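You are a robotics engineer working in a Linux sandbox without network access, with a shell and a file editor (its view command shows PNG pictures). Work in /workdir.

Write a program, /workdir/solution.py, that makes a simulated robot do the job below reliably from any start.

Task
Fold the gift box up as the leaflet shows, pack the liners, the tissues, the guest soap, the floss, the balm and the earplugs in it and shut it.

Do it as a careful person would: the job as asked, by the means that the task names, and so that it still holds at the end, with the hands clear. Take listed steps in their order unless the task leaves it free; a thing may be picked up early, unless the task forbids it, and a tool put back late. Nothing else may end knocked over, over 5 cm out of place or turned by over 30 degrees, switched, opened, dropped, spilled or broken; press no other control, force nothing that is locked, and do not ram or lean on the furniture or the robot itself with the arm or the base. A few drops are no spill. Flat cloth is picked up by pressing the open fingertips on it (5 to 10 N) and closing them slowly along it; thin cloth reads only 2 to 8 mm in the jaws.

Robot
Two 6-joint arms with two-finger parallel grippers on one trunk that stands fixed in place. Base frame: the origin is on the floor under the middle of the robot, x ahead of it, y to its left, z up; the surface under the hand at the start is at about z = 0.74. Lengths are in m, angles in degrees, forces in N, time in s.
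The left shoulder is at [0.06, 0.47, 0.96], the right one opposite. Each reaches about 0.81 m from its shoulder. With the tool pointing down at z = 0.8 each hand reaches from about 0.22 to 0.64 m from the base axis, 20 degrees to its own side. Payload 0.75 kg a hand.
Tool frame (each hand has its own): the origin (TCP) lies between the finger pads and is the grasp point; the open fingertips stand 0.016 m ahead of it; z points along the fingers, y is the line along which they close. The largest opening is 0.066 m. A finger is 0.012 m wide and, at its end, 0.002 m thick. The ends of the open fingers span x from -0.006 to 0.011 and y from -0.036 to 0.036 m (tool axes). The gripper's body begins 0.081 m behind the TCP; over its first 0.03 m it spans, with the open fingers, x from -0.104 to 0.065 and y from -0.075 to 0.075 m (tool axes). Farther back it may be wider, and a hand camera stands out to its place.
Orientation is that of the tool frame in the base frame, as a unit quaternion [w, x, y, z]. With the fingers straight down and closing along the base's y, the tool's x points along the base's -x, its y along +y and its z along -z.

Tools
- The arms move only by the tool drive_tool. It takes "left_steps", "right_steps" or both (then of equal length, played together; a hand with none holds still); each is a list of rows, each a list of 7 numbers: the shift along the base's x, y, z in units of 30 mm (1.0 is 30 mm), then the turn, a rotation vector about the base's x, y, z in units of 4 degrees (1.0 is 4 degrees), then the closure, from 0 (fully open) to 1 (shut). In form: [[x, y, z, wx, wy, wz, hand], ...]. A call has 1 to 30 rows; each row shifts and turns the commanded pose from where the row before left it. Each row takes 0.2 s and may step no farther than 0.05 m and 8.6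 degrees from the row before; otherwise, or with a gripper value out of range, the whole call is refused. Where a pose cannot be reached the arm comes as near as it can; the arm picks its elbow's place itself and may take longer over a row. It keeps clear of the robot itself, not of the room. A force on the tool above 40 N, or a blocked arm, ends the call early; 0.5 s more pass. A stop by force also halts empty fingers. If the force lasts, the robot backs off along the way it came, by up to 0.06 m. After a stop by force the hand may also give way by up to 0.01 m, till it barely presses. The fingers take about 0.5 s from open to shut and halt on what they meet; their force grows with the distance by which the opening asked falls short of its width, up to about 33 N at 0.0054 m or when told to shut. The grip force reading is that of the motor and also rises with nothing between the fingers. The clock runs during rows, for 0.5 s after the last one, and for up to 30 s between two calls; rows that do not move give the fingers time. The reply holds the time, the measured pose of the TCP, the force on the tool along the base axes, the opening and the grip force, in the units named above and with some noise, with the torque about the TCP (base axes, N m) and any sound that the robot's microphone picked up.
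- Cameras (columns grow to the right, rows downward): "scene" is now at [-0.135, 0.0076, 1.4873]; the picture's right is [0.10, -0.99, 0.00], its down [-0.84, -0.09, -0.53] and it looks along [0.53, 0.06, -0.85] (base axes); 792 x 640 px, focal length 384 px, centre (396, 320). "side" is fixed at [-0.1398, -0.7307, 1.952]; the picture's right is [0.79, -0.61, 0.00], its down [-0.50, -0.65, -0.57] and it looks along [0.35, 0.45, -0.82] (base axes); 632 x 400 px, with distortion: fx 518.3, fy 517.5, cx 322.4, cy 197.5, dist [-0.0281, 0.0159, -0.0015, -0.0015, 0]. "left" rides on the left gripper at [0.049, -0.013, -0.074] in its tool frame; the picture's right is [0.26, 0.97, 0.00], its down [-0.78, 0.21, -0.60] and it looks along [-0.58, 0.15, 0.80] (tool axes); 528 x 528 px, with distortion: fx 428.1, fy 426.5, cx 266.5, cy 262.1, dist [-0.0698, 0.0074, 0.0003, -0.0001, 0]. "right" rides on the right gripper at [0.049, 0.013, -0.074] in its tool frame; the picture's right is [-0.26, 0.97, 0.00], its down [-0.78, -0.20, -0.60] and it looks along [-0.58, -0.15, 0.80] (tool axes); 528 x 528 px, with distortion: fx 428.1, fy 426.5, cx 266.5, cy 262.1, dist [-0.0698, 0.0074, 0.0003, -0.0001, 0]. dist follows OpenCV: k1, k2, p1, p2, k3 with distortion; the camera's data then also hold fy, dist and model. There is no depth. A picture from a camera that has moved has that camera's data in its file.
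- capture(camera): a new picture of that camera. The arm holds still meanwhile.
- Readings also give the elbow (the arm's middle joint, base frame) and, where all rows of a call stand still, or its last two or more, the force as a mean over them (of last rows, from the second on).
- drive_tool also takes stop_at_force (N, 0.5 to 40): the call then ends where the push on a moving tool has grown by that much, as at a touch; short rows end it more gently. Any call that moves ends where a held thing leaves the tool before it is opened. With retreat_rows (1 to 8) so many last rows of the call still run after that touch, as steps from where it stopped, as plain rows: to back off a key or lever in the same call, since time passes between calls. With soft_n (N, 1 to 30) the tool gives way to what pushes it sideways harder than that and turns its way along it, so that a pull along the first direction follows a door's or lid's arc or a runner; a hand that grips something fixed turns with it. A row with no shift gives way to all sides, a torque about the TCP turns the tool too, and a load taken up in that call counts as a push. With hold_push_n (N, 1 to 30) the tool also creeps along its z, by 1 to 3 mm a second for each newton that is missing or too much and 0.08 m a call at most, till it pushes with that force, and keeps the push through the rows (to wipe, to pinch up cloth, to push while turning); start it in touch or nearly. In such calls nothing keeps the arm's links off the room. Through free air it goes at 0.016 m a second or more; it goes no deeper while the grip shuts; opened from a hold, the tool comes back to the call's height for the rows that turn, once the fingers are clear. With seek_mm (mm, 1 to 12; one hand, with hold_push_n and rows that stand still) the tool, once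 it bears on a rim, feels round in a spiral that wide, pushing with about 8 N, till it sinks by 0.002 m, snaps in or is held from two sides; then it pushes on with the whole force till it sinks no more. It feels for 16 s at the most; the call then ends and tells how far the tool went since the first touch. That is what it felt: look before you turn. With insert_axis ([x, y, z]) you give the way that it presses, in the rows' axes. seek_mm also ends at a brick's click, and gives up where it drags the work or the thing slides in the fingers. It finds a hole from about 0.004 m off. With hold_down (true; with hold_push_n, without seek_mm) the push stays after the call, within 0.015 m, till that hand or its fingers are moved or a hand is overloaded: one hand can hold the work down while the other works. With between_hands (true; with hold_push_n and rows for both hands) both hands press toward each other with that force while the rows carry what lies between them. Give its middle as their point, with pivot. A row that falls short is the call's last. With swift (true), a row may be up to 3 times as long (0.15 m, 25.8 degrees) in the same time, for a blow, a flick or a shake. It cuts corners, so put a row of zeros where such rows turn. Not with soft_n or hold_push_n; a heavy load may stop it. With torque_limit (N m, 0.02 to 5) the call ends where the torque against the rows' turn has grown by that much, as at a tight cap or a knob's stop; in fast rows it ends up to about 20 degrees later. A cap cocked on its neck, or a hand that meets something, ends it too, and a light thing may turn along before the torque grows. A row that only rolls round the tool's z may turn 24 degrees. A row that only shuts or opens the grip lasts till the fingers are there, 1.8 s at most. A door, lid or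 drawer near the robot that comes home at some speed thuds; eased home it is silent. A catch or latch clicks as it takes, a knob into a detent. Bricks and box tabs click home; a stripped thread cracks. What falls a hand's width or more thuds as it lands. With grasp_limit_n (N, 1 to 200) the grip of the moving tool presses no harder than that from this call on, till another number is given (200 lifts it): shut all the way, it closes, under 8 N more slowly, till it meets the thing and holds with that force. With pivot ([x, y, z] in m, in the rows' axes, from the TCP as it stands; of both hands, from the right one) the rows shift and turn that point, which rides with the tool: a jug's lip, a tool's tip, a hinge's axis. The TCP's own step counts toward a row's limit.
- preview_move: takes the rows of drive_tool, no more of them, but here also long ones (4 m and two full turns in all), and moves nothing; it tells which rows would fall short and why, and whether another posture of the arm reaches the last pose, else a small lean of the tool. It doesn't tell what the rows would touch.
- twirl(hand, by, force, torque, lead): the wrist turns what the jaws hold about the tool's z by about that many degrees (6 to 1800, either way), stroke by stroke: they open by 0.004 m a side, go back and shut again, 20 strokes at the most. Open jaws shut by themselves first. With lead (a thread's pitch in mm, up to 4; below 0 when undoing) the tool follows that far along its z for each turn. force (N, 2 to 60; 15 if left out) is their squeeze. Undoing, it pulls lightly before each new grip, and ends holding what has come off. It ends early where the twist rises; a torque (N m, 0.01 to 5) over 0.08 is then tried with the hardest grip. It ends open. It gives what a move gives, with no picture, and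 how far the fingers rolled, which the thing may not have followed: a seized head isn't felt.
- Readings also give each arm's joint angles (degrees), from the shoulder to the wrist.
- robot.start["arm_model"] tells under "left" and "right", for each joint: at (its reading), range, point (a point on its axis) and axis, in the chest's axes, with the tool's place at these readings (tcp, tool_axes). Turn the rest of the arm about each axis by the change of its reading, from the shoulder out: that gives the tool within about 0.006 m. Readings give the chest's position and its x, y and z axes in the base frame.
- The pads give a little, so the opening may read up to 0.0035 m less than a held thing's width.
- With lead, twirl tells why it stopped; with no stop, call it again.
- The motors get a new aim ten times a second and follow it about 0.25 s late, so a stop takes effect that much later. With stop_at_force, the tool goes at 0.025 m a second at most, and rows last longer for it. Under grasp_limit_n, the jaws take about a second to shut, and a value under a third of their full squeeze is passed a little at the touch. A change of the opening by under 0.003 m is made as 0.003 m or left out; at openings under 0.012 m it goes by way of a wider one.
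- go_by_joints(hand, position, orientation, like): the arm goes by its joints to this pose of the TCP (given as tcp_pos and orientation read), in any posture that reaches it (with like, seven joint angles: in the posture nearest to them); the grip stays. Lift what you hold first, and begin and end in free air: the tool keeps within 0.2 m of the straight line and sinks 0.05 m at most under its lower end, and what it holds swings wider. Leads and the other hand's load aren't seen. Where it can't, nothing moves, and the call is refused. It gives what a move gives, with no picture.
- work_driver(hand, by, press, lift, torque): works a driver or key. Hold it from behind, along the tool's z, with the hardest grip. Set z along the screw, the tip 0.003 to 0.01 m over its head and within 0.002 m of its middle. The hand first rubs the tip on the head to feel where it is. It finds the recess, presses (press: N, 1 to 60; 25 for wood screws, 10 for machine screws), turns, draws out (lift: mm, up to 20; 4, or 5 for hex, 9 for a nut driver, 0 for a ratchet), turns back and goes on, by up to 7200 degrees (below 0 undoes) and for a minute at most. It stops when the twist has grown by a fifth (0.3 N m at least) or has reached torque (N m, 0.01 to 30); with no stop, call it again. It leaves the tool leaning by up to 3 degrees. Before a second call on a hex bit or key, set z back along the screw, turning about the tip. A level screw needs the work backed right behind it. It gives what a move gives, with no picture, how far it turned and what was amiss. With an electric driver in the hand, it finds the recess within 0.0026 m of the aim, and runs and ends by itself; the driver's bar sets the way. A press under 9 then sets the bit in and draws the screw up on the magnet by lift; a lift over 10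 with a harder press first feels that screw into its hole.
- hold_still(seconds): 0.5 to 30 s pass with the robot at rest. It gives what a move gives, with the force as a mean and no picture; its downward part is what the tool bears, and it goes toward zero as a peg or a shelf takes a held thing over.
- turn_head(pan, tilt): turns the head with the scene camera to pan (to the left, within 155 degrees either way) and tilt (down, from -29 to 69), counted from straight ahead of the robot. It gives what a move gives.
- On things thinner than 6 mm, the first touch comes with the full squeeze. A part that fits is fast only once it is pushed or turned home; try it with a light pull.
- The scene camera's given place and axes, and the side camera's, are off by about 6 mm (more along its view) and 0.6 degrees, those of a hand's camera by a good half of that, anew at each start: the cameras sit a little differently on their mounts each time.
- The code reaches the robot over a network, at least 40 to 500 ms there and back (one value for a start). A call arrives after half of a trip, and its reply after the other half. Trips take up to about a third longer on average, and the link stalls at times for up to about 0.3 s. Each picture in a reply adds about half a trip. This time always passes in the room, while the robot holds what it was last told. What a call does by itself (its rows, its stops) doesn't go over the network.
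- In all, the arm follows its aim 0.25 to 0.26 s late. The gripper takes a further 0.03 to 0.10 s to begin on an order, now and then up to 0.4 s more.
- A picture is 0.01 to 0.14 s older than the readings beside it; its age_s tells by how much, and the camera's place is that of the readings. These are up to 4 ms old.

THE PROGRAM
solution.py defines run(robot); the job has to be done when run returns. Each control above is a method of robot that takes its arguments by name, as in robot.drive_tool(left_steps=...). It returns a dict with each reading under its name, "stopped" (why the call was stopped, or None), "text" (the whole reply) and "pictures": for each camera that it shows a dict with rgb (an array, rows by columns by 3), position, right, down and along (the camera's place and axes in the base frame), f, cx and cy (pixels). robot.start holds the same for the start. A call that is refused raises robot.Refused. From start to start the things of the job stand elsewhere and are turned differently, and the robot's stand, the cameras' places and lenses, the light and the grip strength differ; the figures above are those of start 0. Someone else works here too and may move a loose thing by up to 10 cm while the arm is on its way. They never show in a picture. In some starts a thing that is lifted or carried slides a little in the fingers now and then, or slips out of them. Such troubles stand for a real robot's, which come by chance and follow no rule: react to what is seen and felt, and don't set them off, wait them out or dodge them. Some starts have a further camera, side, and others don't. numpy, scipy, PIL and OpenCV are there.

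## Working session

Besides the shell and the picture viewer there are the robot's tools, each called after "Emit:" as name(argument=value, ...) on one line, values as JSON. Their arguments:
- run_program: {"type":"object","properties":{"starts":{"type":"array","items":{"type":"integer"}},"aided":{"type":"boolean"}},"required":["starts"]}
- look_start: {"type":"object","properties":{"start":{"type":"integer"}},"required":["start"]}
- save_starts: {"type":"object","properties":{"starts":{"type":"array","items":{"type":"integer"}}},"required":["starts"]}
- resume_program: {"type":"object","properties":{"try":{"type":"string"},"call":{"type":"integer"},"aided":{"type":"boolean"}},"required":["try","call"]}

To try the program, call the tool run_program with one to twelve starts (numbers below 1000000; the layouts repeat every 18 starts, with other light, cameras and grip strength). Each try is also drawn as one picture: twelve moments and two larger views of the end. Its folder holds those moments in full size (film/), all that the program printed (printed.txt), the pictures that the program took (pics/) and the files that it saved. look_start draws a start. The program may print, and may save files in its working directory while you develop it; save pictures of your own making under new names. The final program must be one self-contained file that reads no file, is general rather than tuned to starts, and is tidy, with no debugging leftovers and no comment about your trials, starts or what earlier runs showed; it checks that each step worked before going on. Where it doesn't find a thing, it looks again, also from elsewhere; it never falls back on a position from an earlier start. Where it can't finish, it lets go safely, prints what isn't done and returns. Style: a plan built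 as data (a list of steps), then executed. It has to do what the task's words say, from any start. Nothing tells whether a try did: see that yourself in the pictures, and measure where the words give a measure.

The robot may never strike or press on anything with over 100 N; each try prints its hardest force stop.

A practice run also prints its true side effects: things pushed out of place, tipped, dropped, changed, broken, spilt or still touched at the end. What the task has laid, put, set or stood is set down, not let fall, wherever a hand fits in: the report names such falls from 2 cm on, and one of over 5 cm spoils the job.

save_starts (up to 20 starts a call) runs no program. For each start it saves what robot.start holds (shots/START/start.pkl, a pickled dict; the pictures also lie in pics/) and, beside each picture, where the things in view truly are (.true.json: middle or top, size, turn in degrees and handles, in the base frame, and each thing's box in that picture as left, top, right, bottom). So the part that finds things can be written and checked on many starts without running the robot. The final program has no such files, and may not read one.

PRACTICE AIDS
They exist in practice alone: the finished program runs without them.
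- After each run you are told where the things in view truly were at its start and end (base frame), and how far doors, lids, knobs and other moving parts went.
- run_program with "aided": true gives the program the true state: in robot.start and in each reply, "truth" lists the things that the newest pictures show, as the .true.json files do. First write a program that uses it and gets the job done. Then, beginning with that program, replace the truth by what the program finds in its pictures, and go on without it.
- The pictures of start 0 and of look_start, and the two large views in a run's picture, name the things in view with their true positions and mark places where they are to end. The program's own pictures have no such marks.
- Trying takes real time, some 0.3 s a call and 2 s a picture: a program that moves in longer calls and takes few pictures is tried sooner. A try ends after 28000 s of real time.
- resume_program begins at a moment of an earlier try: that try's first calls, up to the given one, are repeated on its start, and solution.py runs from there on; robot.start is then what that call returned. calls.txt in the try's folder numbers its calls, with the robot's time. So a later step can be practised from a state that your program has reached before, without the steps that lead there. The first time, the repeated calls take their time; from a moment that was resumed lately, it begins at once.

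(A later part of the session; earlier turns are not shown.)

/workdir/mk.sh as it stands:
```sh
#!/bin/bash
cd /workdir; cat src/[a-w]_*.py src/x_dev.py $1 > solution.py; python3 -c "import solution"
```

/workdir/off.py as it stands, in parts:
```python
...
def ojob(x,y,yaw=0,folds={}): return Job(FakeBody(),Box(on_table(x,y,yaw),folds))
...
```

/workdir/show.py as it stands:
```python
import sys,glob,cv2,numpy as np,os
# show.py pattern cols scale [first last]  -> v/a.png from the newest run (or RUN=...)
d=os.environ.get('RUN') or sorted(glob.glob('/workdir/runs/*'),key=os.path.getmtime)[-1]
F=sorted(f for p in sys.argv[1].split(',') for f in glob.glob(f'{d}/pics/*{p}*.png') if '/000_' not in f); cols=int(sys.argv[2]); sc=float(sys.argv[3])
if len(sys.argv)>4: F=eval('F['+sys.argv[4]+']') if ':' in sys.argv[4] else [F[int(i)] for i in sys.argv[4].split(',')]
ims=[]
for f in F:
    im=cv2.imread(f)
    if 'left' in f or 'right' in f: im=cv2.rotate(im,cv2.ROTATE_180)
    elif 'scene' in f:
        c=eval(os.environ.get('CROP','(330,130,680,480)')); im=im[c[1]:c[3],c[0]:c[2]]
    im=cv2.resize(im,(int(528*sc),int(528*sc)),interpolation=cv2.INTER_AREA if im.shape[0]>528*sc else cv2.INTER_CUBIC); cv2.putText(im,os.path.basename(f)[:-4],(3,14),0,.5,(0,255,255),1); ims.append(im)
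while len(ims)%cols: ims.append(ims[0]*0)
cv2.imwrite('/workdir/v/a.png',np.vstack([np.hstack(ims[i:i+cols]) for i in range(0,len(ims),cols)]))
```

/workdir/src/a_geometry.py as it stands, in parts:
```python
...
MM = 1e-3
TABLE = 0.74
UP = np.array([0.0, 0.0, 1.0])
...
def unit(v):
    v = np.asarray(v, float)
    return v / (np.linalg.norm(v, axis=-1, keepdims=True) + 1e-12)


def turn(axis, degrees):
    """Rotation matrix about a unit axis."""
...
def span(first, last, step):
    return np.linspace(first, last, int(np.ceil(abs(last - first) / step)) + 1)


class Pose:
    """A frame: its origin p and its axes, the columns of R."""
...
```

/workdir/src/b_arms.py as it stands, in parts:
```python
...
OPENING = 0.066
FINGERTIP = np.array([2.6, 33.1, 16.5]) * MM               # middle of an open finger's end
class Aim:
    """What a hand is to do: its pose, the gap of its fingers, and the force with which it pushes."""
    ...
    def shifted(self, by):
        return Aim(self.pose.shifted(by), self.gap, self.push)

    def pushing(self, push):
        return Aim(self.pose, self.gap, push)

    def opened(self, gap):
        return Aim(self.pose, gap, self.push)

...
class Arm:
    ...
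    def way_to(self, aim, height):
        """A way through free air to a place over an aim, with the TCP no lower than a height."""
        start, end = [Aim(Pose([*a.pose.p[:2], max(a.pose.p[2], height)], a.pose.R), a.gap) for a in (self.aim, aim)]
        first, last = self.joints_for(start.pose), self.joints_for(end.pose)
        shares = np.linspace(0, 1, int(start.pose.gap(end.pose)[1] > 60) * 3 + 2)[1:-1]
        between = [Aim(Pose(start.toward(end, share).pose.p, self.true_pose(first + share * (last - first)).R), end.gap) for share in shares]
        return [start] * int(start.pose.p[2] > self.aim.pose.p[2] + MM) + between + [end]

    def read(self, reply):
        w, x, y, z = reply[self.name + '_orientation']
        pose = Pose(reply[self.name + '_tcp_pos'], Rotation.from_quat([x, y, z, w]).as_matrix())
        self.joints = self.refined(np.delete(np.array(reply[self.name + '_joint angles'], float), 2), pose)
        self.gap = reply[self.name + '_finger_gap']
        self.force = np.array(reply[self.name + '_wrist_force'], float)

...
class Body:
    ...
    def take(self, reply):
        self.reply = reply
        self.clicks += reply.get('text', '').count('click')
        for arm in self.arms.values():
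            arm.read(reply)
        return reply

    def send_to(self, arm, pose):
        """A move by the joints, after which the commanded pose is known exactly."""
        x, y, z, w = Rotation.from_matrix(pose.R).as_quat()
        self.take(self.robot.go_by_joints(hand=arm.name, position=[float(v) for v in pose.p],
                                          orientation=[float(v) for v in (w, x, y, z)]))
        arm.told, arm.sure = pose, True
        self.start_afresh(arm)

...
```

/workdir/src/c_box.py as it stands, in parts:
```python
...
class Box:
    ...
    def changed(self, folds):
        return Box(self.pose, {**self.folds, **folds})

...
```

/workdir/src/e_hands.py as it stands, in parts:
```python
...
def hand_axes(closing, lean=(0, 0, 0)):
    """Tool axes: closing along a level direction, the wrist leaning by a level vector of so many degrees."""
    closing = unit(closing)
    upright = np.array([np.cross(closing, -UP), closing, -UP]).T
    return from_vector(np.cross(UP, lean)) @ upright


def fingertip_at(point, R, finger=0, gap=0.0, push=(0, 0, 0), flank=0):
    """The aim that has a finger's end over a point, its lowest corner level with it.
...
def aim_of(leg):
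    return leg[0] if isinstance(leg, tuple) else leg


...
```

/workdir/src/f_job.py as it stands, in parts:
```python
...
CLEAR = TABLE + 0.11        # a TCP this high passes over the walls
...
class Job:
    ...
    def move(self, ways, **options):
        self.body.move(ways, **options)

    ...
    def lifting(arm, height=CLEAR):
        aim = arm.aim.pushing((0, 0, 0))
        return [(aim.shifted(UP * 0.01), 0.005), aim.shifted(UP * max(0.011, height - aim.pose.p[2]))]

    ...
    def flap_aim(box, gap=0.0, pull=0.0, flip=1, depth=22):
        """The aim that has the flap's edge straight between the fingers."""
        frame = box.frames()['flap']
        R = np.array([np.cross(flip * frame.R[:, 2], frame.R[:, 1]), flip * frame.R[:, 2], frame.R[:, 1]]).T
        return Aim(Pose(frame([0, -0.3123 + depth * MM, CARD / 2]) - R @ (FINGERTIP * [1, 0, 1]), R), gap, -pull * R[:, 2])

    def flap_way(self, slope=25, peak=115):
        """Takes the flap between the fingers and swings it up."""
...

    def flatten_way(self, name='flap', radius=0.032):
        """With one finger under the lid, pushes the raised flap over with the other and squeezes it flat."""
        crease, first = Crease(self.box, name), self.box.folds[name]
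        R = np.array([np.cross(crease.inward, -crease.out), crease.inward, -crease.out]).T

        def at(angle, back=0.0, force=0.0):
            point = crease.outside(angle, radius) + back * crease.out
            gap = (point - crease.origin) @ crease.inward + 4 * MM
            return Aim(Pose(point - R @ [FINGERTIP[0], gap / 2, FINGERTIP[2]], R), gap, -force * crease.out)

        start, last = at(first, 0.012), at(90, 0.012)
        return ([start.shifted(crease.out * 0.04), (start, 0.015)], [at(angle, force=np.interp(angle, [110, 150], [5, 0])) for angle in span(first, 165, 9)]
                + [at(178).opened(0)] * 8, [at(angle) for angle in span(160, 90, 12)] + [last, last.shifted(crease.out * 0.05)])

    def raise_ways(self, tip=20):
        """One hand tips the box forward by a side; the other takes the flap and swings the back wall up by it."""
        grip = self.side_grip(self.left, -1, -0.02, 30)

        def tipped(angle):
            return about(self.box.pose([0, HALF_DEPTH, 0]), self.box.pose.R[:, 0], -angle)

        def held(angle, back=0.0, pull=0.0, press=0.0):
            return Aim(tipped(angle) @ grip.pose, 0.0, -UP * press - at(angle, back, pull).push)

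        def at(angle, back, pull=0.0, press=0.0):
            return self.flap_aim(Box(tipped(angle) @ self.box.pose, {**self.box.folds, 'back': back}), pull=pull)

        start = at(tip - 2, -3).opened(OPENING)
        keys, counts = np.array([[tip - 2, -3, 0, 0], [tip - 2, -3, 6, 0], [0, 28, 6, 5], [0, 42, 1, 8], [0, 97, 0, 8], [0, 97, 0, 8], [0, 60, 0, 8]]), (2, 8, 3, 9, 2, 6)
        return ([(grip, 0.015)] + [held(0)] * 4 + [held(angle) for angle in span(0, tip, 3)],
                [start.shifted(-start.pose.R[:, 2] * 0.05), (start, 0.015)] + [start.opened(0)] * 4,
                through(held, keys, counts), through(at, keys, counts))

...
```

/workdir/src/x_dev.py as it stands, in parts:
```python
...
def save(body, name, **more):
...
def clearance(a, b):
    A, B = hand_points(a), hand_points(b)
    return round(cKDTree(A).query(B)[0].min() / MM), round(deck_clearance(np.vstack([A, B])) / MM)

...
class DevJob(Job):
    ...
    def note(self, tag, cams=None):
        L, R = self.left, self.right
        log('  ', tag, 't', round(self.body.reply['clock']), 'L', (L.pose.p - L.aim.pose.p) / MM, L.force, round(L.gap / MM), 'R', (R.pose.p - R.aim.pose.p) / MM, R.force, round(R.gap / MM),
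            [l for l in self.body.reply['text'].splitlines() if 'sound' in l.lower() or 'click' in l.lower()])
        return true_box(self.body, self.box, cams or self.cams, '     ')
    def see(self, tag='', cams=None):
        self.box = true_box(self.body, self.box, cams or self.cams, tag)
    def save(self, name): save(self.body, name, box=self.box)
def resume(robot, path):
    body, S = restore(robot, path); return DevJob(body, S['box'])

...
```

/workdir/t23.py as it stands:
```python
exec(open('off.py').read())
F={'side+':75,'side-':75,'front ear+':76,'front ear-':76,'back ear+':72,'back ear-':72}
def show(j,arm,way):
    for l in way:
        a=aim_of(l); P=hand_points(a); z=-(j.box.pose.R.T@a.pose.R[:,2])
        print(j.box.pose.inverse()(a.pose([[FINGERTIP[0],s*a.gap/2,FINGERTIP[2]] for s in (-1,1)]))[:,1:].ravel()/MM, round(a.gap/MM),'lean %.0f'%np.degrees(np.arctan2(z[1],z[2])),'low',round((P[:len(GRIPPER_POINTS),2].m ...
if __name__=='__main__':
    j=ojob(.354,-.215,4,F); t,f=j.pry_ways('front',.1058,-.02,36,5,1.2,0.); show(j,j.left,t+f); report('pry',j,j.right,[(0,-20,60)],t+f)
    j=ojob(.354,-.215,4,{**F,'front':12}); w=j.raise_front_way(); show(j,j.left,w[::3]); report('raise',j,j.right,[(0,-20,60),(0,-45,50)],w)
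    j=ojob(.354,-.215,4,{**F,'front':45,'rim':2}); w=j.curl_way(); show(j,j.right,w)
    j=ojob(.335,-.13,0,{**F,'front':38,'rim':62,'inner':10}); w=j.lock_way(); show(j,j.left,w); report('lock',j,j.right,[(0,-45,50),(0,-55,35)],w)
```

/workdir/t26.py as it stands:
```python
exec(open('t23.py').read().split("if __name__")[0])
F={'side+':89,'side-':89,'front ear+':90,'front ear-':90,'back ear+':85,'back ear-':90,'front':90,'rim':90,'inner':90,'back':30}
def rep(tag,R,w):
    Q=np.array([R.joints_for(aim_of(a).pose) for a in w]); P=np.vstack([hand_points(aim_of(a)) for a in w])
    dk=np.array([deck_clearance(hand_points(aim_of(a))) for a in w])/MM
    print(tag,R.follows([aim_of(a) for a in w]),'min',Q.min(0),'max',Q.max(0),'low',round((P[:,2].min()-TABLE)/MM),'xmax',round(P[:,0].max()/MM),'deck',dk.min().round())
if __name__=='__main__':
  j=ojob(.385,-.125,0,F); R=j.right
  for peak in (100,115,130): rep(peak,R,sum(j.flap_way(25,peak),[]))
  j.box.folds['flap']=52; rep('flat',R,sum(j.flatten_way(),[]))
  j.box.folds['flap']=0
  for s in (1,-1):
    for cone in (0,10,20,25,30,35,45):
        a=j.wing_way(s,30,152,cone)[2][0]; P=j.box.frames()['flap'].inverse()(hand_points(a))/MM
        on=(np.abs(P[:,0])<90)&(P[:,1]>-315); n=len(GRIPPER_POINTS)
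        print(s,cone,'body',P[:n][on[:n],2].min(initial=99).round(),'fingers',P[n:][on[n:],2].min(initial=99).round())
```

```bash
cd /workdir; python3 - <<'E'
s=open('src/f_job.py').read()
a=s.index('    def flatten_way'); b=s.index('    def raise_ways')
s=s[:a]+'''    def corner_aim(self, slope, flap, wider=0.0, skew=None, push=(0, 0, 0), on_lid=31, on_flap=27):
        """The aim that has one fingertip on the lid and the other on the flap, astride the crease between them."""
        back = min(slope, 90)
        frames = self.box.changed({'back': back, 'lid': slope - back, 'flap': flap}).frames()
        rear, front = frames['lid']([0, -0.2705 + on_lid * MM, 0]), frames['flap']([0, -0.2705 - on_flap * MM, 0])
        across = self.box.pose.R[:, 0]
        closing = unit(front - rear) if skew is None else turn(across, -skew) @ -frames['lid'].R[:, 1]
        R = np.array([across, closing, np.cross(across, closing)]).T @ np.diag([-1, 1, -1])
        R = turn(closing, -np.interp(slope, [60, 150], [0, 22])) @ R
        gap = np.clip(np.linalg.norm(front - rear) + wider * MM, 0, OPENING)
        return Aim(Pose(rear - R @ [FINGERTIP[0], -gap / 2, FINGERTIP[2]], R), gap, push)

    def shut_ways(self):
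        first, flap = self.box.folds['back'] + self.box.folds['lid'], self.box.folds['flap']
        at, forward = self.corner_aim, self.box.pose.R[:, 1]
        start = at(first - 3, flap, 40, 100 - first)
        lift = [start.shifted(-start.pose.R[:, 2] * 0.05), (start, 0.015)] + [at(slope, flap, 40, np.interp(slope, [first, 78], [100 - first, flap / 2 - 1])) for slope in span(first, 78, 4)]
        fold = [at(78, flap, 8), at(78, flap, 0)] + [at(np.interp(angle, [flap, 130], [78, 88]), angle, -2) for angle in span(flap, 130, 8)]
        rise = [at(slope, 130, -2, push=forward * 2) for slope in span(88, 105, 4)]
        lower = [at(slope, 130, -2, push=forward) for slope in span(105, 169, 4)]
        free = [at(169, 112, 0), at(170, 98, 2), at(172, 96, 12, 30), at(176, 93, 14, 15), at(180, 90, 14, 10, push=-UP * 3), at(180, 90, 14, 10, push=-UP * 8)]
        return lift, fold, rise, lower, free

    def front_grip(self):
        pose = self.box.pose
        return fingertip_at(pose([0, 0.072, 0.028]), hand_axes(pose.R[:, 1], -pose.R[:, 0] * 20), gap=0.032)

'''+s[b:]
open('src/f_job.py','w').write(s)
E
cat > t27.py <<'E'
exec(open('t26.py').read().rsplit("if __name__",1)[0])
j=ojob(.385,-.125,0,{**F,'flap':70}); R=j.right; g=j.front_grip()
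for w in j.shut_ways():
    print([clearance(g,aim_of(a))[0] for a in w]); show(j,R,w[::3]+w[-1:])
print(-aim_of(w[0]).pose.R[:,2], j.flap_aim(j.box).pose.R, aim_of(j.shut_ways()[0][0]).pose.R)
E
python3 t27.py
```

```text
[261, 211, 204, 197, 189, 182, 174, 165, 157, 149, 140, 132, 123, 114, 105]
[-272.    80.3 -264.   145.8] 66 lean -83 low 50 deck 143 True [-22.8  39.3 117.3  66.4  92.6 -68.5]
[-212.5   91.4 -199.9  156.2] 66 lean -79 low 69 deck 144 True [-12.6  33.  122.9  74.1  85.2 -66.5]
[-190.8  117.7 -174.8  181.7] 66 lean -76 low 101 deck 150 True [ -8.3  25.9 124.9  76.   82.  -60.8]
[-164.1  138.9 -144.9  202.1] 66 lean -73 low 127 deck 160 True [ -2.9  20.  125.6  78.   77.8 -54.8]
[-133.7  154.2 -111.1  216.2] 66 lean -70 low 148 deck 166 True [  3.5  14.7 127.2  82.   70.9 -50.3]
[-111.9  160.6  -87.1  221.8] 66 lean -68 low 157 deck 168 True [  8.3  12.  127.8  85.   65.3 -47.9]
[105, 104, 104, 97, 91, 85, 79, 74, 70, 66, 63]
[-111.9  160.6  -92.   214.3] 57 lean -70 low 150 deck 165 True [  7.5  13.4 128.3  86.4  66.9 -50.4]
[-108.4  161.4  -89.3  202.3] 45 lean -65 low 154 deck 165 True [  9.3  11.8 127.8  83.6  62.3 -47. ]
[-97.9 163.1 -74.3 192.6] 38 lean -51 low 178 deck 172 True [ 16.4   6.8 124.7  70.4  49.8 -30.3]
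[-87.2 164.2 -64.8 182.1] 29 lean -39 low 200 deck 178 True [ 24.    5.1 119.9  50.3  42.5  -8.3]
[-83.7 164.3 -62.7 178.8] 25 lean -35 low 207 deck 179 True [ 26.4   5.1 118.2  42.9  41.6  -0.5]
[63, 54, 46, 39, 32, 22]
[-83.7 164.3 -62.7 178.8] 25 lean -35 low 207 deck 179 True [ 26.4   5.1 118.2  42.9  41.6  -0.5]
[-61.9 163.6 -38.7 174.1] 25 lean -24 low 218 deck 181 True [ 35.2   7.1 112.2  21.6  40.5  23.2]
[-48.8 161.1 -24.6 168.7] 25 lean -18 low 218 deck 179 True [ 40.4   9.8 107.6   8.6  43.1  36.9]
[22, 9, 4, 1, 4, 5, 2, 2, 1, 0, 1, 1, 1, 1, 1, 1, 2]
[-48.8 161.1 -24.6 168.7] 25 lean -18 low 218 deck 179 True [ 40.4   9.8 107.6   8.6  43.1  36.9]
[-26.8 152.9  -1.4 155.4] 25 lean -6 low 212 deck 173 True [48.4 16.6 98.3 -8.6 51.9 53.6]
[ -6.9 140.4  18.4 137.5] 25 lean 6 low 192 deck 158 True [ 54.7  25.5  88.  -19.6  63.1  62.2]
[ 10.  124.   34.2 115.9] 25 lean 18 low 160 deck 137 True [ 59.5  35.8  76.7 -27.4  74.8  65.3]
[ 23.1 104.4  45.   91.5] 25 lean 30 low 125 deck 120 True [ 62.9  47.2  63.9 -33.3  86.7  64.2]
[31.8 82.6 50.6 65.4] 25 lean 42 low 84 deck 104 True [ 64.7  61.   46.5 -38.1 100.5  58.7]
[33.6 74.9 51.2 56.5] 25 lean 46 low 68 deck 101 True [ 65.2  66.4  39.3 -40.2 105.3  55.8]
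[1, 0, 1, 1, 0, 0]
[33.6 74.9 60.7 52.6] 35 lean 40 low 79 deck 103 True [ 64.7  60.9  47.4 -36.7  97.5  60.4]
[35.6 61.3 90.8 50.6] 56 lean 11 low 99 deck 111 True [ 61.1  42.9  76.2 -27.9  62.4  72.4]
[36.  53.5 92.4 43.6] 57 lean 10 low 92 deck 109 True [ 61.   43.2  77.1 -27.9  60.3  73.1]
[-0.4  0.6  0.7] [[-1.   0.   0. ]
 [ 0.   1.  -0.2]
 [-0.  -0.2 -1. ]] [[-1.   0.   0. ]
 [ 0.   0.1  1. ]
 [ 0.   1.  -0.1]]
```

```bash
cd /workdir; python3 - <<'E'
s=open('src/f_job.py').read()
s=s.replace("span(88, 105, 4)]","span(88, 100, 4)]").replace("span(105, 169, 4)]","span(100, 167, 4)]")
s=s.replace("[at(169, 112, 0), at(170, 98, 2), at(172, 96, 12, 30), at(176, 93, 14, 15), at(180, 90, 14, 10, push=-UP * 3), at(180, 90, 14, 10, push=-UP * 8)]",
"[at(167, 112, 0), at(168, 98, 2, 35), at(171, 96, 10, 12), at(176, 93, 10, -3), at(180, 90, 10, -10, push=-UP * 3), at(180, 90, 10, -10, push=-UP * 8)]")
open('src/f_job.py','w').write(s)
E
cat > exp.py <<'E'
def run(robot):
    j=resume(robot,'076_start16/flap2'); L,R=j.left,j.right
    j.cams=('scene',); j.see('begin')
    a,b,c=j.flap_way(20,140)
    j.move({R:R.way_to(a[0],TABLE+.16)+a}); j.note('pinched')
    j.move({R:b}); j.note('peak')
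    j.move({R:c}); j.see('flap')
    o=L.aim.pushing((0,0,0)); j.move({L:[o]+[o.opened(.03)]*3+[o.opened(.03).shifted(UP*.07)]}); j.see('free')
    g=j.front_grip(); j.move({L:L.way_to(g,CLEAR)+[(g,.015)]+[g.opened(0)]*4+[g.opened(0).pushing(-UP*6)]}); j.see('held'); j.save('held')
    lift,fold,rise,lower,free=j.shut_ways()
    j.move({R:R.way_to(lift[0],TABLE+.16)+lift}); j.note('lifted')
    j.move({R:fold}); j.note('folded',('scene','right'))
    j.move({R:rise}); j.note('risen')
    j.move({L:[g.opened(0)]+[g]*3+[g.shifted(UP*.04+j.box.pose.R[:,1]*.005),g.shifted(UP*.06+j.box.pose.R[:,1]*.2)]}); j.note('left away')
    j.move({R:lower[:9]}); j.note('half')
    j.move({R:lower[9:]}); j.note('low',('scene','right'))
    j.move({R:free[:2]}); j.note('freed')
    j.move({R:free[2:]}); j.note('pressed',('scene','right'))
    j.move({R:j.lifting(R)}); j.note('off')
    j.body.take(j.body.robot.hold_still(seconds=5)); j.note('rested')
E
./mk.sh exp.py
```

```text
(no output)
```

Emit:
resume_program(try="076_start16", call=413, aided=true)

```text
start 16: the program ran to its end; ended at 1178 s after 35 calls; force stops 0; side effects: care box lid is still touched; picture: runs/077_start16/film.png
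truly, at the start (base frame, m): gift box middle [0.339, -0.138, 0.741], turned -178.0 degrees; liners middle [0.446, 0.136, 0.757], turned -178.0 degrees; gift box inside top [0.339, -0.139, 0.743], turned -178.0 degrees; tissues middle [0.365, 0.212, 0.757], turned -174.0 degrees; guest soap middle [0.444, 0.214, 0.754], turned 178.0 degrees; floss middle [0.29, 0.132, 0.752], turned 87.0 degrees; balm middle [0.368, 0.134, 0.753], turned 102.0 degrees; earplugs middle [0.288, 0.21, 0.756], turned -176.0 degrees; gift box front wall middle [0.336, -0.036, 0.741], turned to -0.0 degrees (shut 90.0, open 0.0); gift box wall top middle [0.336, -0.008, 0.741], turned to -0.0 degrees (shut 90.0, open 0.0); gift box inner wall middle [0.335, 0.02, 0.741], turned to -0.0 degrees (shut 90.0, open 0.0); gift box left front ear middle [0.463, -0.032, 0.741], turned to -0.0 degrees (shut 90.0, open 0.0); goods tray middle [0.367, 0.173, 0.746], turned 92.0 degrees; gift box right front ear middle [0.21, -0.039, 0.741], turned to -0.0 degrees (shut 90.0, open 0.0); gift box left side middle [0.466, -0.134, 0.741], turned to 0.0 degrees (shut 90.0, open 0.0); gift box right side middle [0.213, -0.141, 0.741], turned to 0.0 degrees (shut 90.0, open 0.0)
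truly, at the end (base frame, m): gift box middle [0.387, -0.124, 0.741], turned -177.0 degrees; liners middle [0.446, 0.136, 0.757], turned -178.0 degrees; tissues middle [0.365, 0.212, 0.757], turned -174.0 degrees; guest soap middle [0.444, 0.214, 0.754], turned 178.0 degrees; floss middle [0.29, 0.132, 0.752], turned 87.0 degrees; balm middle [0.368, 0.134, 0.753], turned 102.0 degrees; earplugs middle [0.288, 0.21, 0.756], turned -176.0 degrees; gift box lid flap middle [0.384, -0.053, 0.828], turned to 57.0 degrees (shut 90.0, open 0.0); gift box wall top middle [0.384, -0.05, 0.791], turned to 93.1 degrees (shut 90.0, open 0.0); gift box lid middle [0.388, -0.136, 0.816], turned to 73.1 degrees (shut 90.0, open 0.0); gift box front wall middle [0.384, -0.047, 0.767], turned to 89.4 degrees (shut 90.0, open 0.0); goods tray middle [0.367, 0.173, 0.746], turned 92.0 degrees; gift box right lid wing middle [0.29, -0.131, 0.799], turned to 87.8 degrees (shut 90.0, open 0.0); gift box left lid wing middle [0.485, -0.122, 0.799], turned to 87.8 degrees (shut 90.0, open 0.0); gift box right side middle [0.286, -0.129, 0.767], turned to 89.7 degrees (shut 90.0, open 0.0); gift box left side middle [0.489, -0.119, 0.767], turned to 89.7 degrees (shut 90.0, open 0.0)
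truly, parts that move: gift box front wall turns from 90 (shut) to 0 (open) degrees: -0 at the start, -0 to 89.8 on the way, 89.4 at the end; gift box wall top turns from 90 (shut) to 0 (open) degrees: -0 at the start, -0 to 94.8 on the way, 93.1 at the end; gift box inner wall turns from 90 (shut) to 0 (open) degrees: -0 at the start, -0 to 86 on the way, 86 at the end; gift box left front ear turns from 90 (shut) to 0 (open) degrees: -0 at the start, -0 to -0 on the way, -0 at the end; gift box right front ear turns from 90 (shut) to 0 (open) degrees: -0 at the start, -0 to -0 on the way, -0 at the end; gift box left side turns from 90 (shut) to 0 (open) degrees: 0 at the start, 0 to 89.8 on the way, 89.7 at the end; gift box right side turns from 90 (shut) to 0 (open) degrees: 0 at the start, 0 to 90 on the way, 89.7 at the end; gift box right back ear turns from 90 (shut) to 0 (open) degrees: 94.6 at the start, 94.4 to 94.6 on the way, 94.4 at the end
```

```bash
cd /workdir; ./lg; CROP='(350,100,690,440)' python3 show.py scene,right 6 0.5 2:
```

```text
begin call 414 box [ 384.1 -122.5] 3.8 tilt 0 {'side-': 89.8, 'back ear-': 94.5, 'flap': 54.8, 'rim': 94.7, 'front': 89.5, 'back': 33.1, 'wing-': 87.5, 'wing+': 84.4}
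   pinched t 1121 L [-2.1 -1.4 -4.4] [-0.6 -0.9  8.9] 2 R [-1.9  0.5  1.2] [-0.6  2.1  1.2] 2 []
      call 416 box [ 384.1 -122.9] 3.5 tilt 0 {'side-': 89.8, 'flap': 54.7, 'back ear-': 94.5, 'rim': 94.7, 'wing+': 84.4, 'front': 89.5, 'back': 32.3, 'wing-': 87.5}
   CLOSE hands/deck [ 7 23] at [15  0] of 19
   peak t 1126 L [-2.5 -1.9 -4.3] [ 1.  -3.6  6.6] 2 R [-5.   5.   2.4] [-9.9 -0.6  2.2] 2 []
      call 418 box [ 383.7 -124.7] 3.0 tilt 1 {'side-': 89.8, 'flap': 137.3, 'lid': -0.7, 'back ear-': 94.5, 'wing+': 84.4, 'wing-': 87.5, 'rim': 94.7, 'front': 89.5, 'back': 20.0}
   CLOSE hands/deck [ 7 23] at [0 0] of 17
flap call 420 box [ 384.3 -123.7] 3.5 tilt 0 {'side-': 89.7, 'back ear-': 94.5, 'flap': 73.0, 'rim': 94.7, 'front': 89.5, 'lid': -1.4, 'back': 22.5, 'wing+': 84.4, 'wing-': 87.5}
free call 422 box [ 384.3 -123.6] 3.5 tilt 0 {'flap': 73.0, 'side-': 89.7, 'back ear-': 94.5, 'lid': -1.4, 'rim': 94.7, 'wing+': 84.4, 'front': 89.5, 'wing-': 87.5, 'back': 22.5}
held call 424 box [ 384.6 -125.1] 3.5 tilt 0 {'rim': 94.6, 'front': 89.6, 'flap': 73.0, 'side-': 89.7, 'side+': 89.8, 'lid': -1.5, 'wing+': 84.4, 'wing-': 87.5}
saved held at call 424
   lifted t 1150 L [-0.3  1.2 -2.7] [-5.4  9.2 11.2] 8 R [-0.5 -1.   5.4] [11.4 -0.2 -5.1] 66 []
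      call 427 box [ 383.8 -125.1] 2.4 tilt 0 {'rim': 94.6, 'front': 89.8, 'inner': 86.0, 'flap': 72.9, 'lid': 5.2, 'wing+': 84.4, 'side-': 89.8, 'side+': 89.8}
   folded t 1154 L [-0.2  1.2 -2.8] [-4.6  6.  10.5] 8 R [0.9 0.8 9.3] [-1.6 -1.2 -3. ] 24 []
      call 430 box [ 383.5 -125.5] 2.1 tilt 0 {'rim': 94.6, 'front': 89.7, 'inner': 86.0, 'flap': 112.2, 'lid': 10.6, 'wing+': 84.4, 'wing-': 87.5, 'side-': 89.8}
   risen t 1156 L [-0.2  1.1 -2.8] [-4.2  5.2 11.3] 8 R [0.  0.2 9.1] [-4.9 -5.   3.1] 24 []
      call 432 box [ 383.6 -125.2] 2.0 tilt 0 {'rim': 94.6, 'front': 89.7, 'flap': 116.7, 'lid': 11.8, 'wing+': 84.4, 'wing-': 87.5, 'side-': 89.8, 'side+': 89.8}
   left away t 1160 L [ 0.4  0.9 -2.3] [ 7.8 -9.3 -3.7] 32 R [-0.2  1.4  9.2] [-4.4 -4.1  2.3] 24 []
      call 434 box [ 385. -126.] 3.1 tilt 0 {'flap': 116.5, 'lid': 11.8, 'wing+': 84.4, 'wing-': 87.5, 'back': 88.0, 'back ear+': 89.5, 'back ear-': 94.4}
   half t 1163 L [ 0.3  1.7 -2.3] [ 5.8 -8.  -3.1] 32 R [-1.3  2.7  8.1] [-6.1 -8.4  2.6] 25 []
      call 436 box [ 384.2 -130.1] 3.6 tilt 0 {'flap': 119.5, 'lid': 40.4, 'wing+': 84.4, 'wing-': 87.5, 'rim': 93.2, 'front': 89.4, 'back': 90.5}
   CLOSE hands/deck [ 2 95] at [7 8] of 9
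   low t 1166 L [ 0.3  1.9 -2.1] [ 4.7 -6.8 -2.1] 32 R [-0.9 -0.1  6.9] [ -6.  -16.8   3.1] 25 []
      call 439 box [ 384.7 -138.3] 2.9 tilt 0 {'flap': 115.1, 'rim': 93.2, 'front': 89.4, 'lid': 74.8, 'wing-': 87.8, 'wing+': 87.8, 'side-': 89.7, 'side+': 89.8, 'inner': 85.9}
   CLOSE hands/deck [ 3 97] at [0 0] of 2
   freed t 1168 L [ 0.3  2.  -1.8] [ 4.9 -5.4 -3.8] 32 R [ 1.8 -0.4 11.2] [ 6.1 12.3 -0.2] 42 []
      call 441 box [ 385.9 -133.8] 2.0 tilt 0 {'flap': 93.1, 'rim': 93.2, 'inner': 86.0, 'front': 89.4, 'lid': 75.2, 'wing-': 87.8, 'wing+': 87.8, 'side-': 89.7}
   pressed t 1170 L [ 0.4  2.2 -1.5] [ 4.  -6.1 -3. ] 32 R [ 1.6 -0.5  9. ] [5.  5.  3.8] 51 []
      call 444 box [ 387.1 -132.3] 2.7 tilt 0 {'rim': 93.2, 'flap': 34.4, 'inner': 86.0, 'front': 89.5, 'lid': 86.0, 'wing-': 87.9, 'wing+': 87.9, 'side-': 89.7, 'side+': 89.7}
   off t 1172 L [ 0.4  2.1 -1.3] [ 4.4 -5.7 -2.6] 32 R [ 1.7 -1.2  4.1] [ 0.4  0.2 -6.5] 54 []
      call 446 box [ 386.6 -124.8] 2.3 tilt 0 {'flap': 57.0, 'rim': 93.2, 'lid': 73.8, 'front': 89.4, 'wing-': 87.8, 'wing+': 87.8, 'side-': 89.7, 'side+': 89.7}
   rested t 1178 L [ 0.8  2.1 -0.4] [ 3.4 -4.5 -3.6] 32 R [ 2.2 -0.2  6.9] [ 2.3  2.9 -3.8] 54 []
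      call 448 box [ 386.7 -123.5] 2.1 tilt 0 {'flap': 57.0, 'rim': 93.1, 'lid': 73.1, 'front': 89.4, 'wing-': 87.8, 'wing+': 87.8, 'side-': 89.7, 'side+': 89.7}
```

View /workdir/v/a.png

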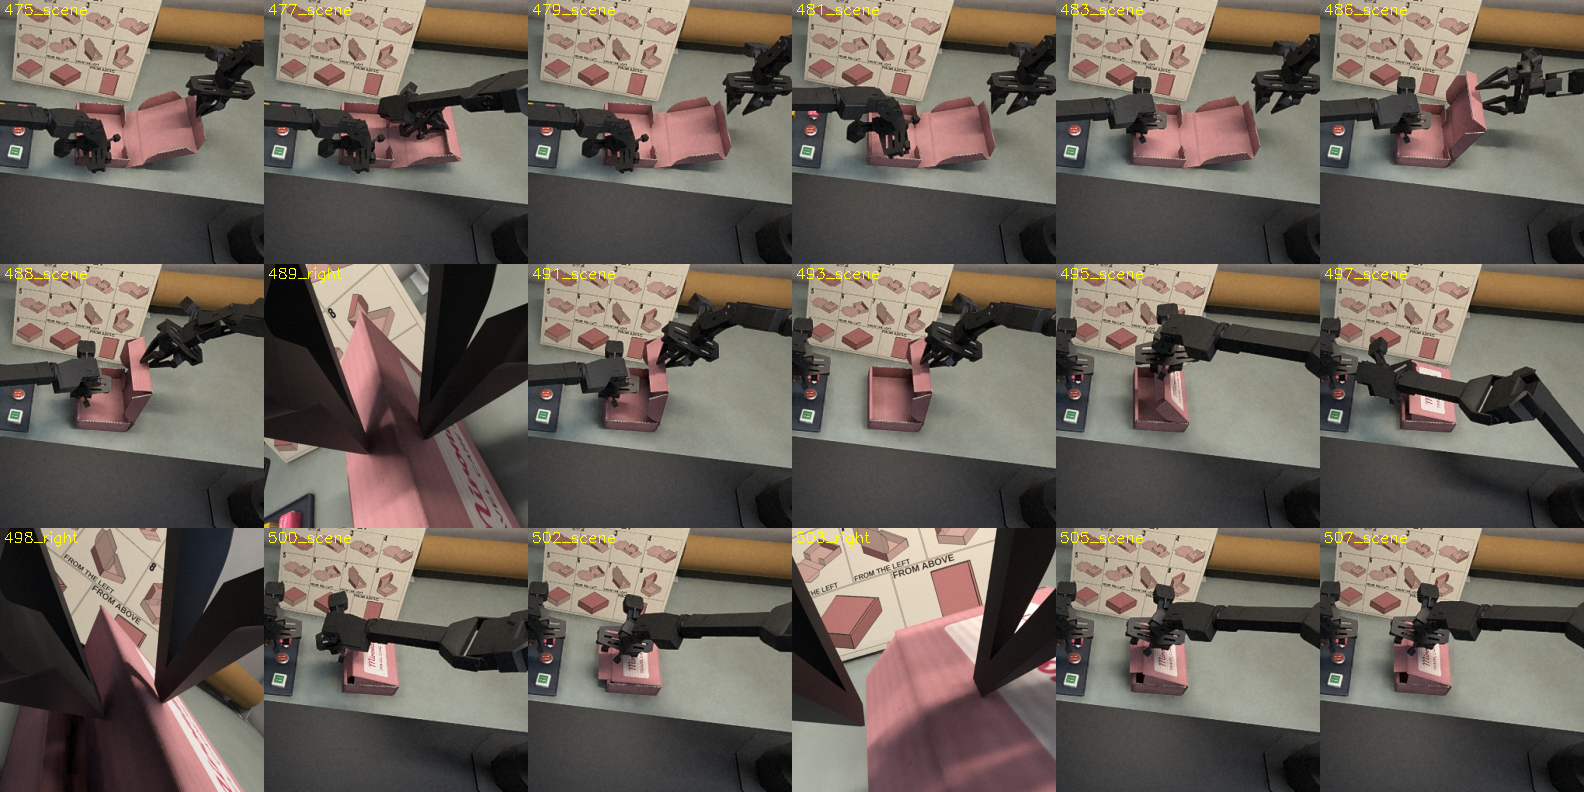

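```bash
cd /workdir; python3 - <<'E'
s=open('src/f_job.py').read()
s=s.replace("span(100, 167, 4)]","span(100, 170, 4)]")
s=s.replace("[at(167, 112, 0), at(168, 98, 2, 35), at(171, 96, 10, 12), at(176, 93, 10, -3),",
"[at(171, 125, -2, push=-UP * 3), at(171, 112, 0, push=-UP * 3), at(172, 98, 2, 35, -UP * 3), at(174, 96, 10, 12, -UP * 3), at(177, 93, 10, -3, -UP * 3),")
open('src/f_job.py','w').write(s)
E
cat > exp.py <<'E'
def run(robot):
    j=resume(robot,'077_start16/held'); L,R=j.left,j.right
    j.cams=('scene',); j.see('begin'); g=L.aim.pushing((0,0,0)).opened(.032)
    j.body.send_to(R,Pose(R.pose.p+[0,-.02,.02],R.pose.R)); j.note('sync')
    lift,fold,rise,lower,free=j.shut_ways()
    j.move({R:R.way_to(lift[0],TABLE+.16)+lift}); j.note('lifted')
    j.move({R:fold+rise}); j.note('risen',('scene','right'))
    j.move({L:[g.opened(0)]+[g]*3+[g.shifted(UP*.04+j.box.pose.R[:,1]*.005),g.shifted(UP*.08+j.box.pose.R[:,1]*.28)]})
    j.move({R:lower}); j.note('low',('scene','right'))
    j.move({R:free[:3]}); j.note('freed')
    j.move({R:free[3:]}); j.note('pressed',('scene','right'))
    j.move({R:j.lifting(R,TABLE+.15)}); j.note('off')
    j.body.take(j.body.robot.hold_still(seconds=10)); j.note('rested',('scene','right')); j.save('shut')
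E
./mk.sh exp.py
```

```text
(no output)
```

Emit:
resume_program(try="077_start16", call=424, aided=true)

```text
start 16: the program ran to its end; ended at 1183 s after 23 calls; force stops 0; side effects: none; picture: runs/078_start16/film.png
truly, at the start (base frame, m): gift box middle [0.339, -0.138, 0.741], turned -178.0 degrees; liners middle [0.446, 0.136, 0.757], turned -178.0 degrees; gift box inside top [0.339, -0.139, 0.743], turned -178.0 degrees; tissues middle [0.365, 0.212, 0.757], turned -174.0 degrees; guest soap middle [0.444, 0.214, 0.754], turned 178.0 degrees; floss middle [0.29, 0.132, 0.752], turned 87.0 degrees; balm middle [0.368, 0.134, 0.753], turned 102.0 degrees; earplugs middle [0.288, 0.21, 0.756], turned -176.0 degrees; gift box front wall middle [0.336, -0.036, 0.741], turned to -0.0 degrees (shut 90.0, open 0.0); gift box wall top middle [0.336, -0.008, 0.741], turned to -0.0 degrees (shut 90.0, open 0.0); gift box inner wall middle [0.335, 0.02, 0.741], turned to -0.0 degrees (shut 90.0, open 0.0); gift box left front ear middle [0.463, -0.032, 0.741], turned to -0.0 degrees (shut 90.0, open 0.0); goods tray middle [0.367, 0.173, 0.746], turned 92.0 degrees; gift box right front ear middle [0.21, -0.039, 0.741], turned to -0.0 degrees (shut 90.0, open 0.0); gift box left side middle [0.466, -0.134, 0.741], turned to 0.0 degrees (shut 90.0, open 0.0); gift box right side middle [0.213, -0.141, 0.741], turned to 0.0 degrees (shut 90.0, open 0.0)
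truly, at the end (base frame, m): gift box middle [0.384, -0.115, 0.741], turned -177.0 degrees; liners middle [0.446, 0.136, 0.757], turned -178.0 degrees; gift box inside top [0.384, -0.117, 0.743], turned -177.0 degrees; tissues middle [0.365, 0.212, 0.757], turned -174.0 degrees; guest soap middle [0.444, 0.214, 0.754], turned 178.0 degrees; floss middle [0.29, 0.132, 0.752], turned 87.0 degrees; balm middle [0.368, 0.134, 0.753], turned 102.0 degrees; earplugs middle [0.288, 0.21, 0.756], turned -176.0 degrees; gift box wall top middle [0.379, -0.042, 0.791], turned to 93.2 degrees (shut 90.0, open 0.0); gift box lid middle [0.384, -0.121, 0.788], turned to 93.6 degrees (shut 90.0, open 0.0); gift box inner wall middle [0.38, -0.046, 0.767], turned to 86.0 degrees (shut 90.0, open 0.0); gift box front wall middle [0.379, -0.039, 0.767], turned to 89.4 degrees (shut 90.0, open 0.0); gift box lid flap middle [0.38, -0.05, 0.764], turned to 86.4 degrees (shut 90.0, open 0.0); goods tray middle [0.367, 0.173, 0.746], turned 92.0 degrees; gift box left lid wing middle [0.481, -0.113, 0.769], turned to 87.9 degrees (shut 90.0, open 0.0); gift box right lid wing middle [0.286, -0.125, 0.769], turned to 87.9 degrees (shut 90.0, open 0.0)
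truly, parts that move: gift box front wall turns from 90 (shut) to 0 (open) degrees: -0 at the start, -0 to 89.8 on the way, 89.4 at the end; gift box wall top turns from 90 (shut) to 0 (open) degrees: -0 at the start, -0 to 94.7 on the way, 93.2 at the end; gift box inner wall turns from 90 (shut) to 0 (open) degrees: -0 at the start, -0 to 86.1 on the way, 86 at the end; gift box left front ear turns from 90 (shut) to 0 (open) degrees: -0 at the start, -0 to -0 on the way, -0 at the end; gift box right front ear turns from 90 (shut) to 0 (open) degrees: -0 at the start, -0 to -0 on the way, -0 at the end; gift box left side turns from 90 (shut) to 0 (open) degrees: 0 at the start, 0 to 89.8 on the way, 89.7 at the end; gift box right side turns from 90 (shut) to 0 (open) degrees: 0 at the start, 0 to 89.8 on the way, 89.7 at the end; gift box right back ear turns from 90 (shut) to 0 (open) degrees: 94.5 at the start, 94.4 to 94.5 on the way, 94.4 at the end
```

```bash
cd /workdir; ./lg; CROP='(350,100,690,440)' python3 show.py scene,right 6 0.5 2:
```

```text
begin call 425 box [ 384.6 -125.1] 3.5 tilt 0 {'rim': 94.6, 'front': 89.6, 'flap': 73.0, 'side-': 89.7, 'side+': 89.8, 'lid': -1.5, 'wing+': 84.4, 'wing-': 87.5}
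   sync t 1142 L [-0.6  1.5 -3. ] [-8.2 15.1 10.2] 8 R [0. 0. 0.] [-0.9  1.5 -7.2] 40 []
      call 427 box [ 384.6 -125.1] 3.5 tilt 0 {'rim': 94.6, 'front': 89.6, 'flap': 73.0, 'side-': 89.7, 'side+': 89.8, 'lid': -1.5, 'back ear-': 94.4, 'back ear+': 85.9}
   lifted t 1152 L [-0.5  1.2 -2.9] [-5.8  8.1 11.2] 8 R [ 0.7 -0.8  0.2] [ 9.3 -1.  -5.5] 66 []
      call 430 box [ 383.8 -125.1] 2.4 tilt 0 {'rim': 94.6, 'flap': 72.9, 'front': 89.8, 'inner': 86.0, 'lid': 5.1, 'wing+': 84.4, 'side-': 89.8, 'side+': 89.8}
   risen t 1156 L [-0.4  1.1 -3. ] [-3.2  5.8 10.3] 8 R [0.8 3.3 5.4] [-7.4 -4.7  2.3] 25 []
      call 433 box [ 383.3 -125.5] 1.9 tilt 0 {'rim': 94.6, 'front': 89.7, 'inner': 86.0, 'flap': 122.2, 'lid': 12.2, 'wing+': 84.4, 'wing-': 87.5, 'side-': 89.8}
   low t 1165 L [ 0.2 -0.5 -2.8] [ 5.2 -6.4 -3.2] 32 R [-0.3  1.   3.8] [ -8.4 -18.2   3.4] 26 []
      call 437 box [ 384.5 -133.9] 3.2 tilt 0 {'flap': 122.5, 'rim': 93.1, 'inner': 86.1, 'front': 89.4, 'lid': 78.1, 'wing-': 87.8, 'wing+': 87.8, 'side-': 89.7, 'side+': 89.8}
   freed t 1167 L [ 0.1 -0.3 -2.7] [ 4.3 -5.7 -2.8] 32 R [ 1.8 -0.5  2.8] [ 7.  14.6 -1.6] 43 []
      call 439 box [ 385.6 -123.3] 2.7 tilt 0 {'flap': 93.1, 'rim': 93.2, 'inner': 85.9, 'front': 89.4, 'lid': 84.0, 'wing-': 87.8, 'wing+': 87.8, 'side-': 89.7, 'side+': 89.7}
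   pressed t 1170 L [ 0.  -0.2 -2.5] [ 4.9 -4.2 -4.1] 32 R [ 0.3 -1.8 -2.8] [ 6.6 11.2 -2.6] 51 []
      call 442 box [ 383.3 -114. ] 2.5 tilt 0 {'rim': 93.2, 'inner': 86.0, 'flap': 87.1, 'lid': 93.0, 'front': 89.4, 'wing-': 87.9, 'wing+': 87.9, 'side-': 89.7}
   off t 1172 L [-0.  -0.1 -2.4] [ 6.2 -5.8 -2.7] 32 R [-0.2 -1.  -2. ] [-0.2 -1.7 -6.3] 52 []
      call 444 box [ 381.6 -114.7] 1.8 tilt 0 {'rim': 93.2, 'lid': 93.6, 'inner': 86.0, 'front': 89.4, 'flap': 86.4, 'wing-': 87.9, 'wing+': 87.9}
   rested t 1183 L [-0.4  0.5 -1.7] [ 2.7 -3.6 -3.5] 32 R [0.1 1.  3. ] [ 2.4  2.2 -4.6] 52 []
      call 447 box [ 381.6 -114.7] 1.8 tilt 0 {'rim': 93.2, 'lid': 93.6, 'inner': 86.0, 'front': 89.4, 'flap': 86.4, 'wing+': 87.9, 'wing-': 87.9}
saved shut at call 447
```

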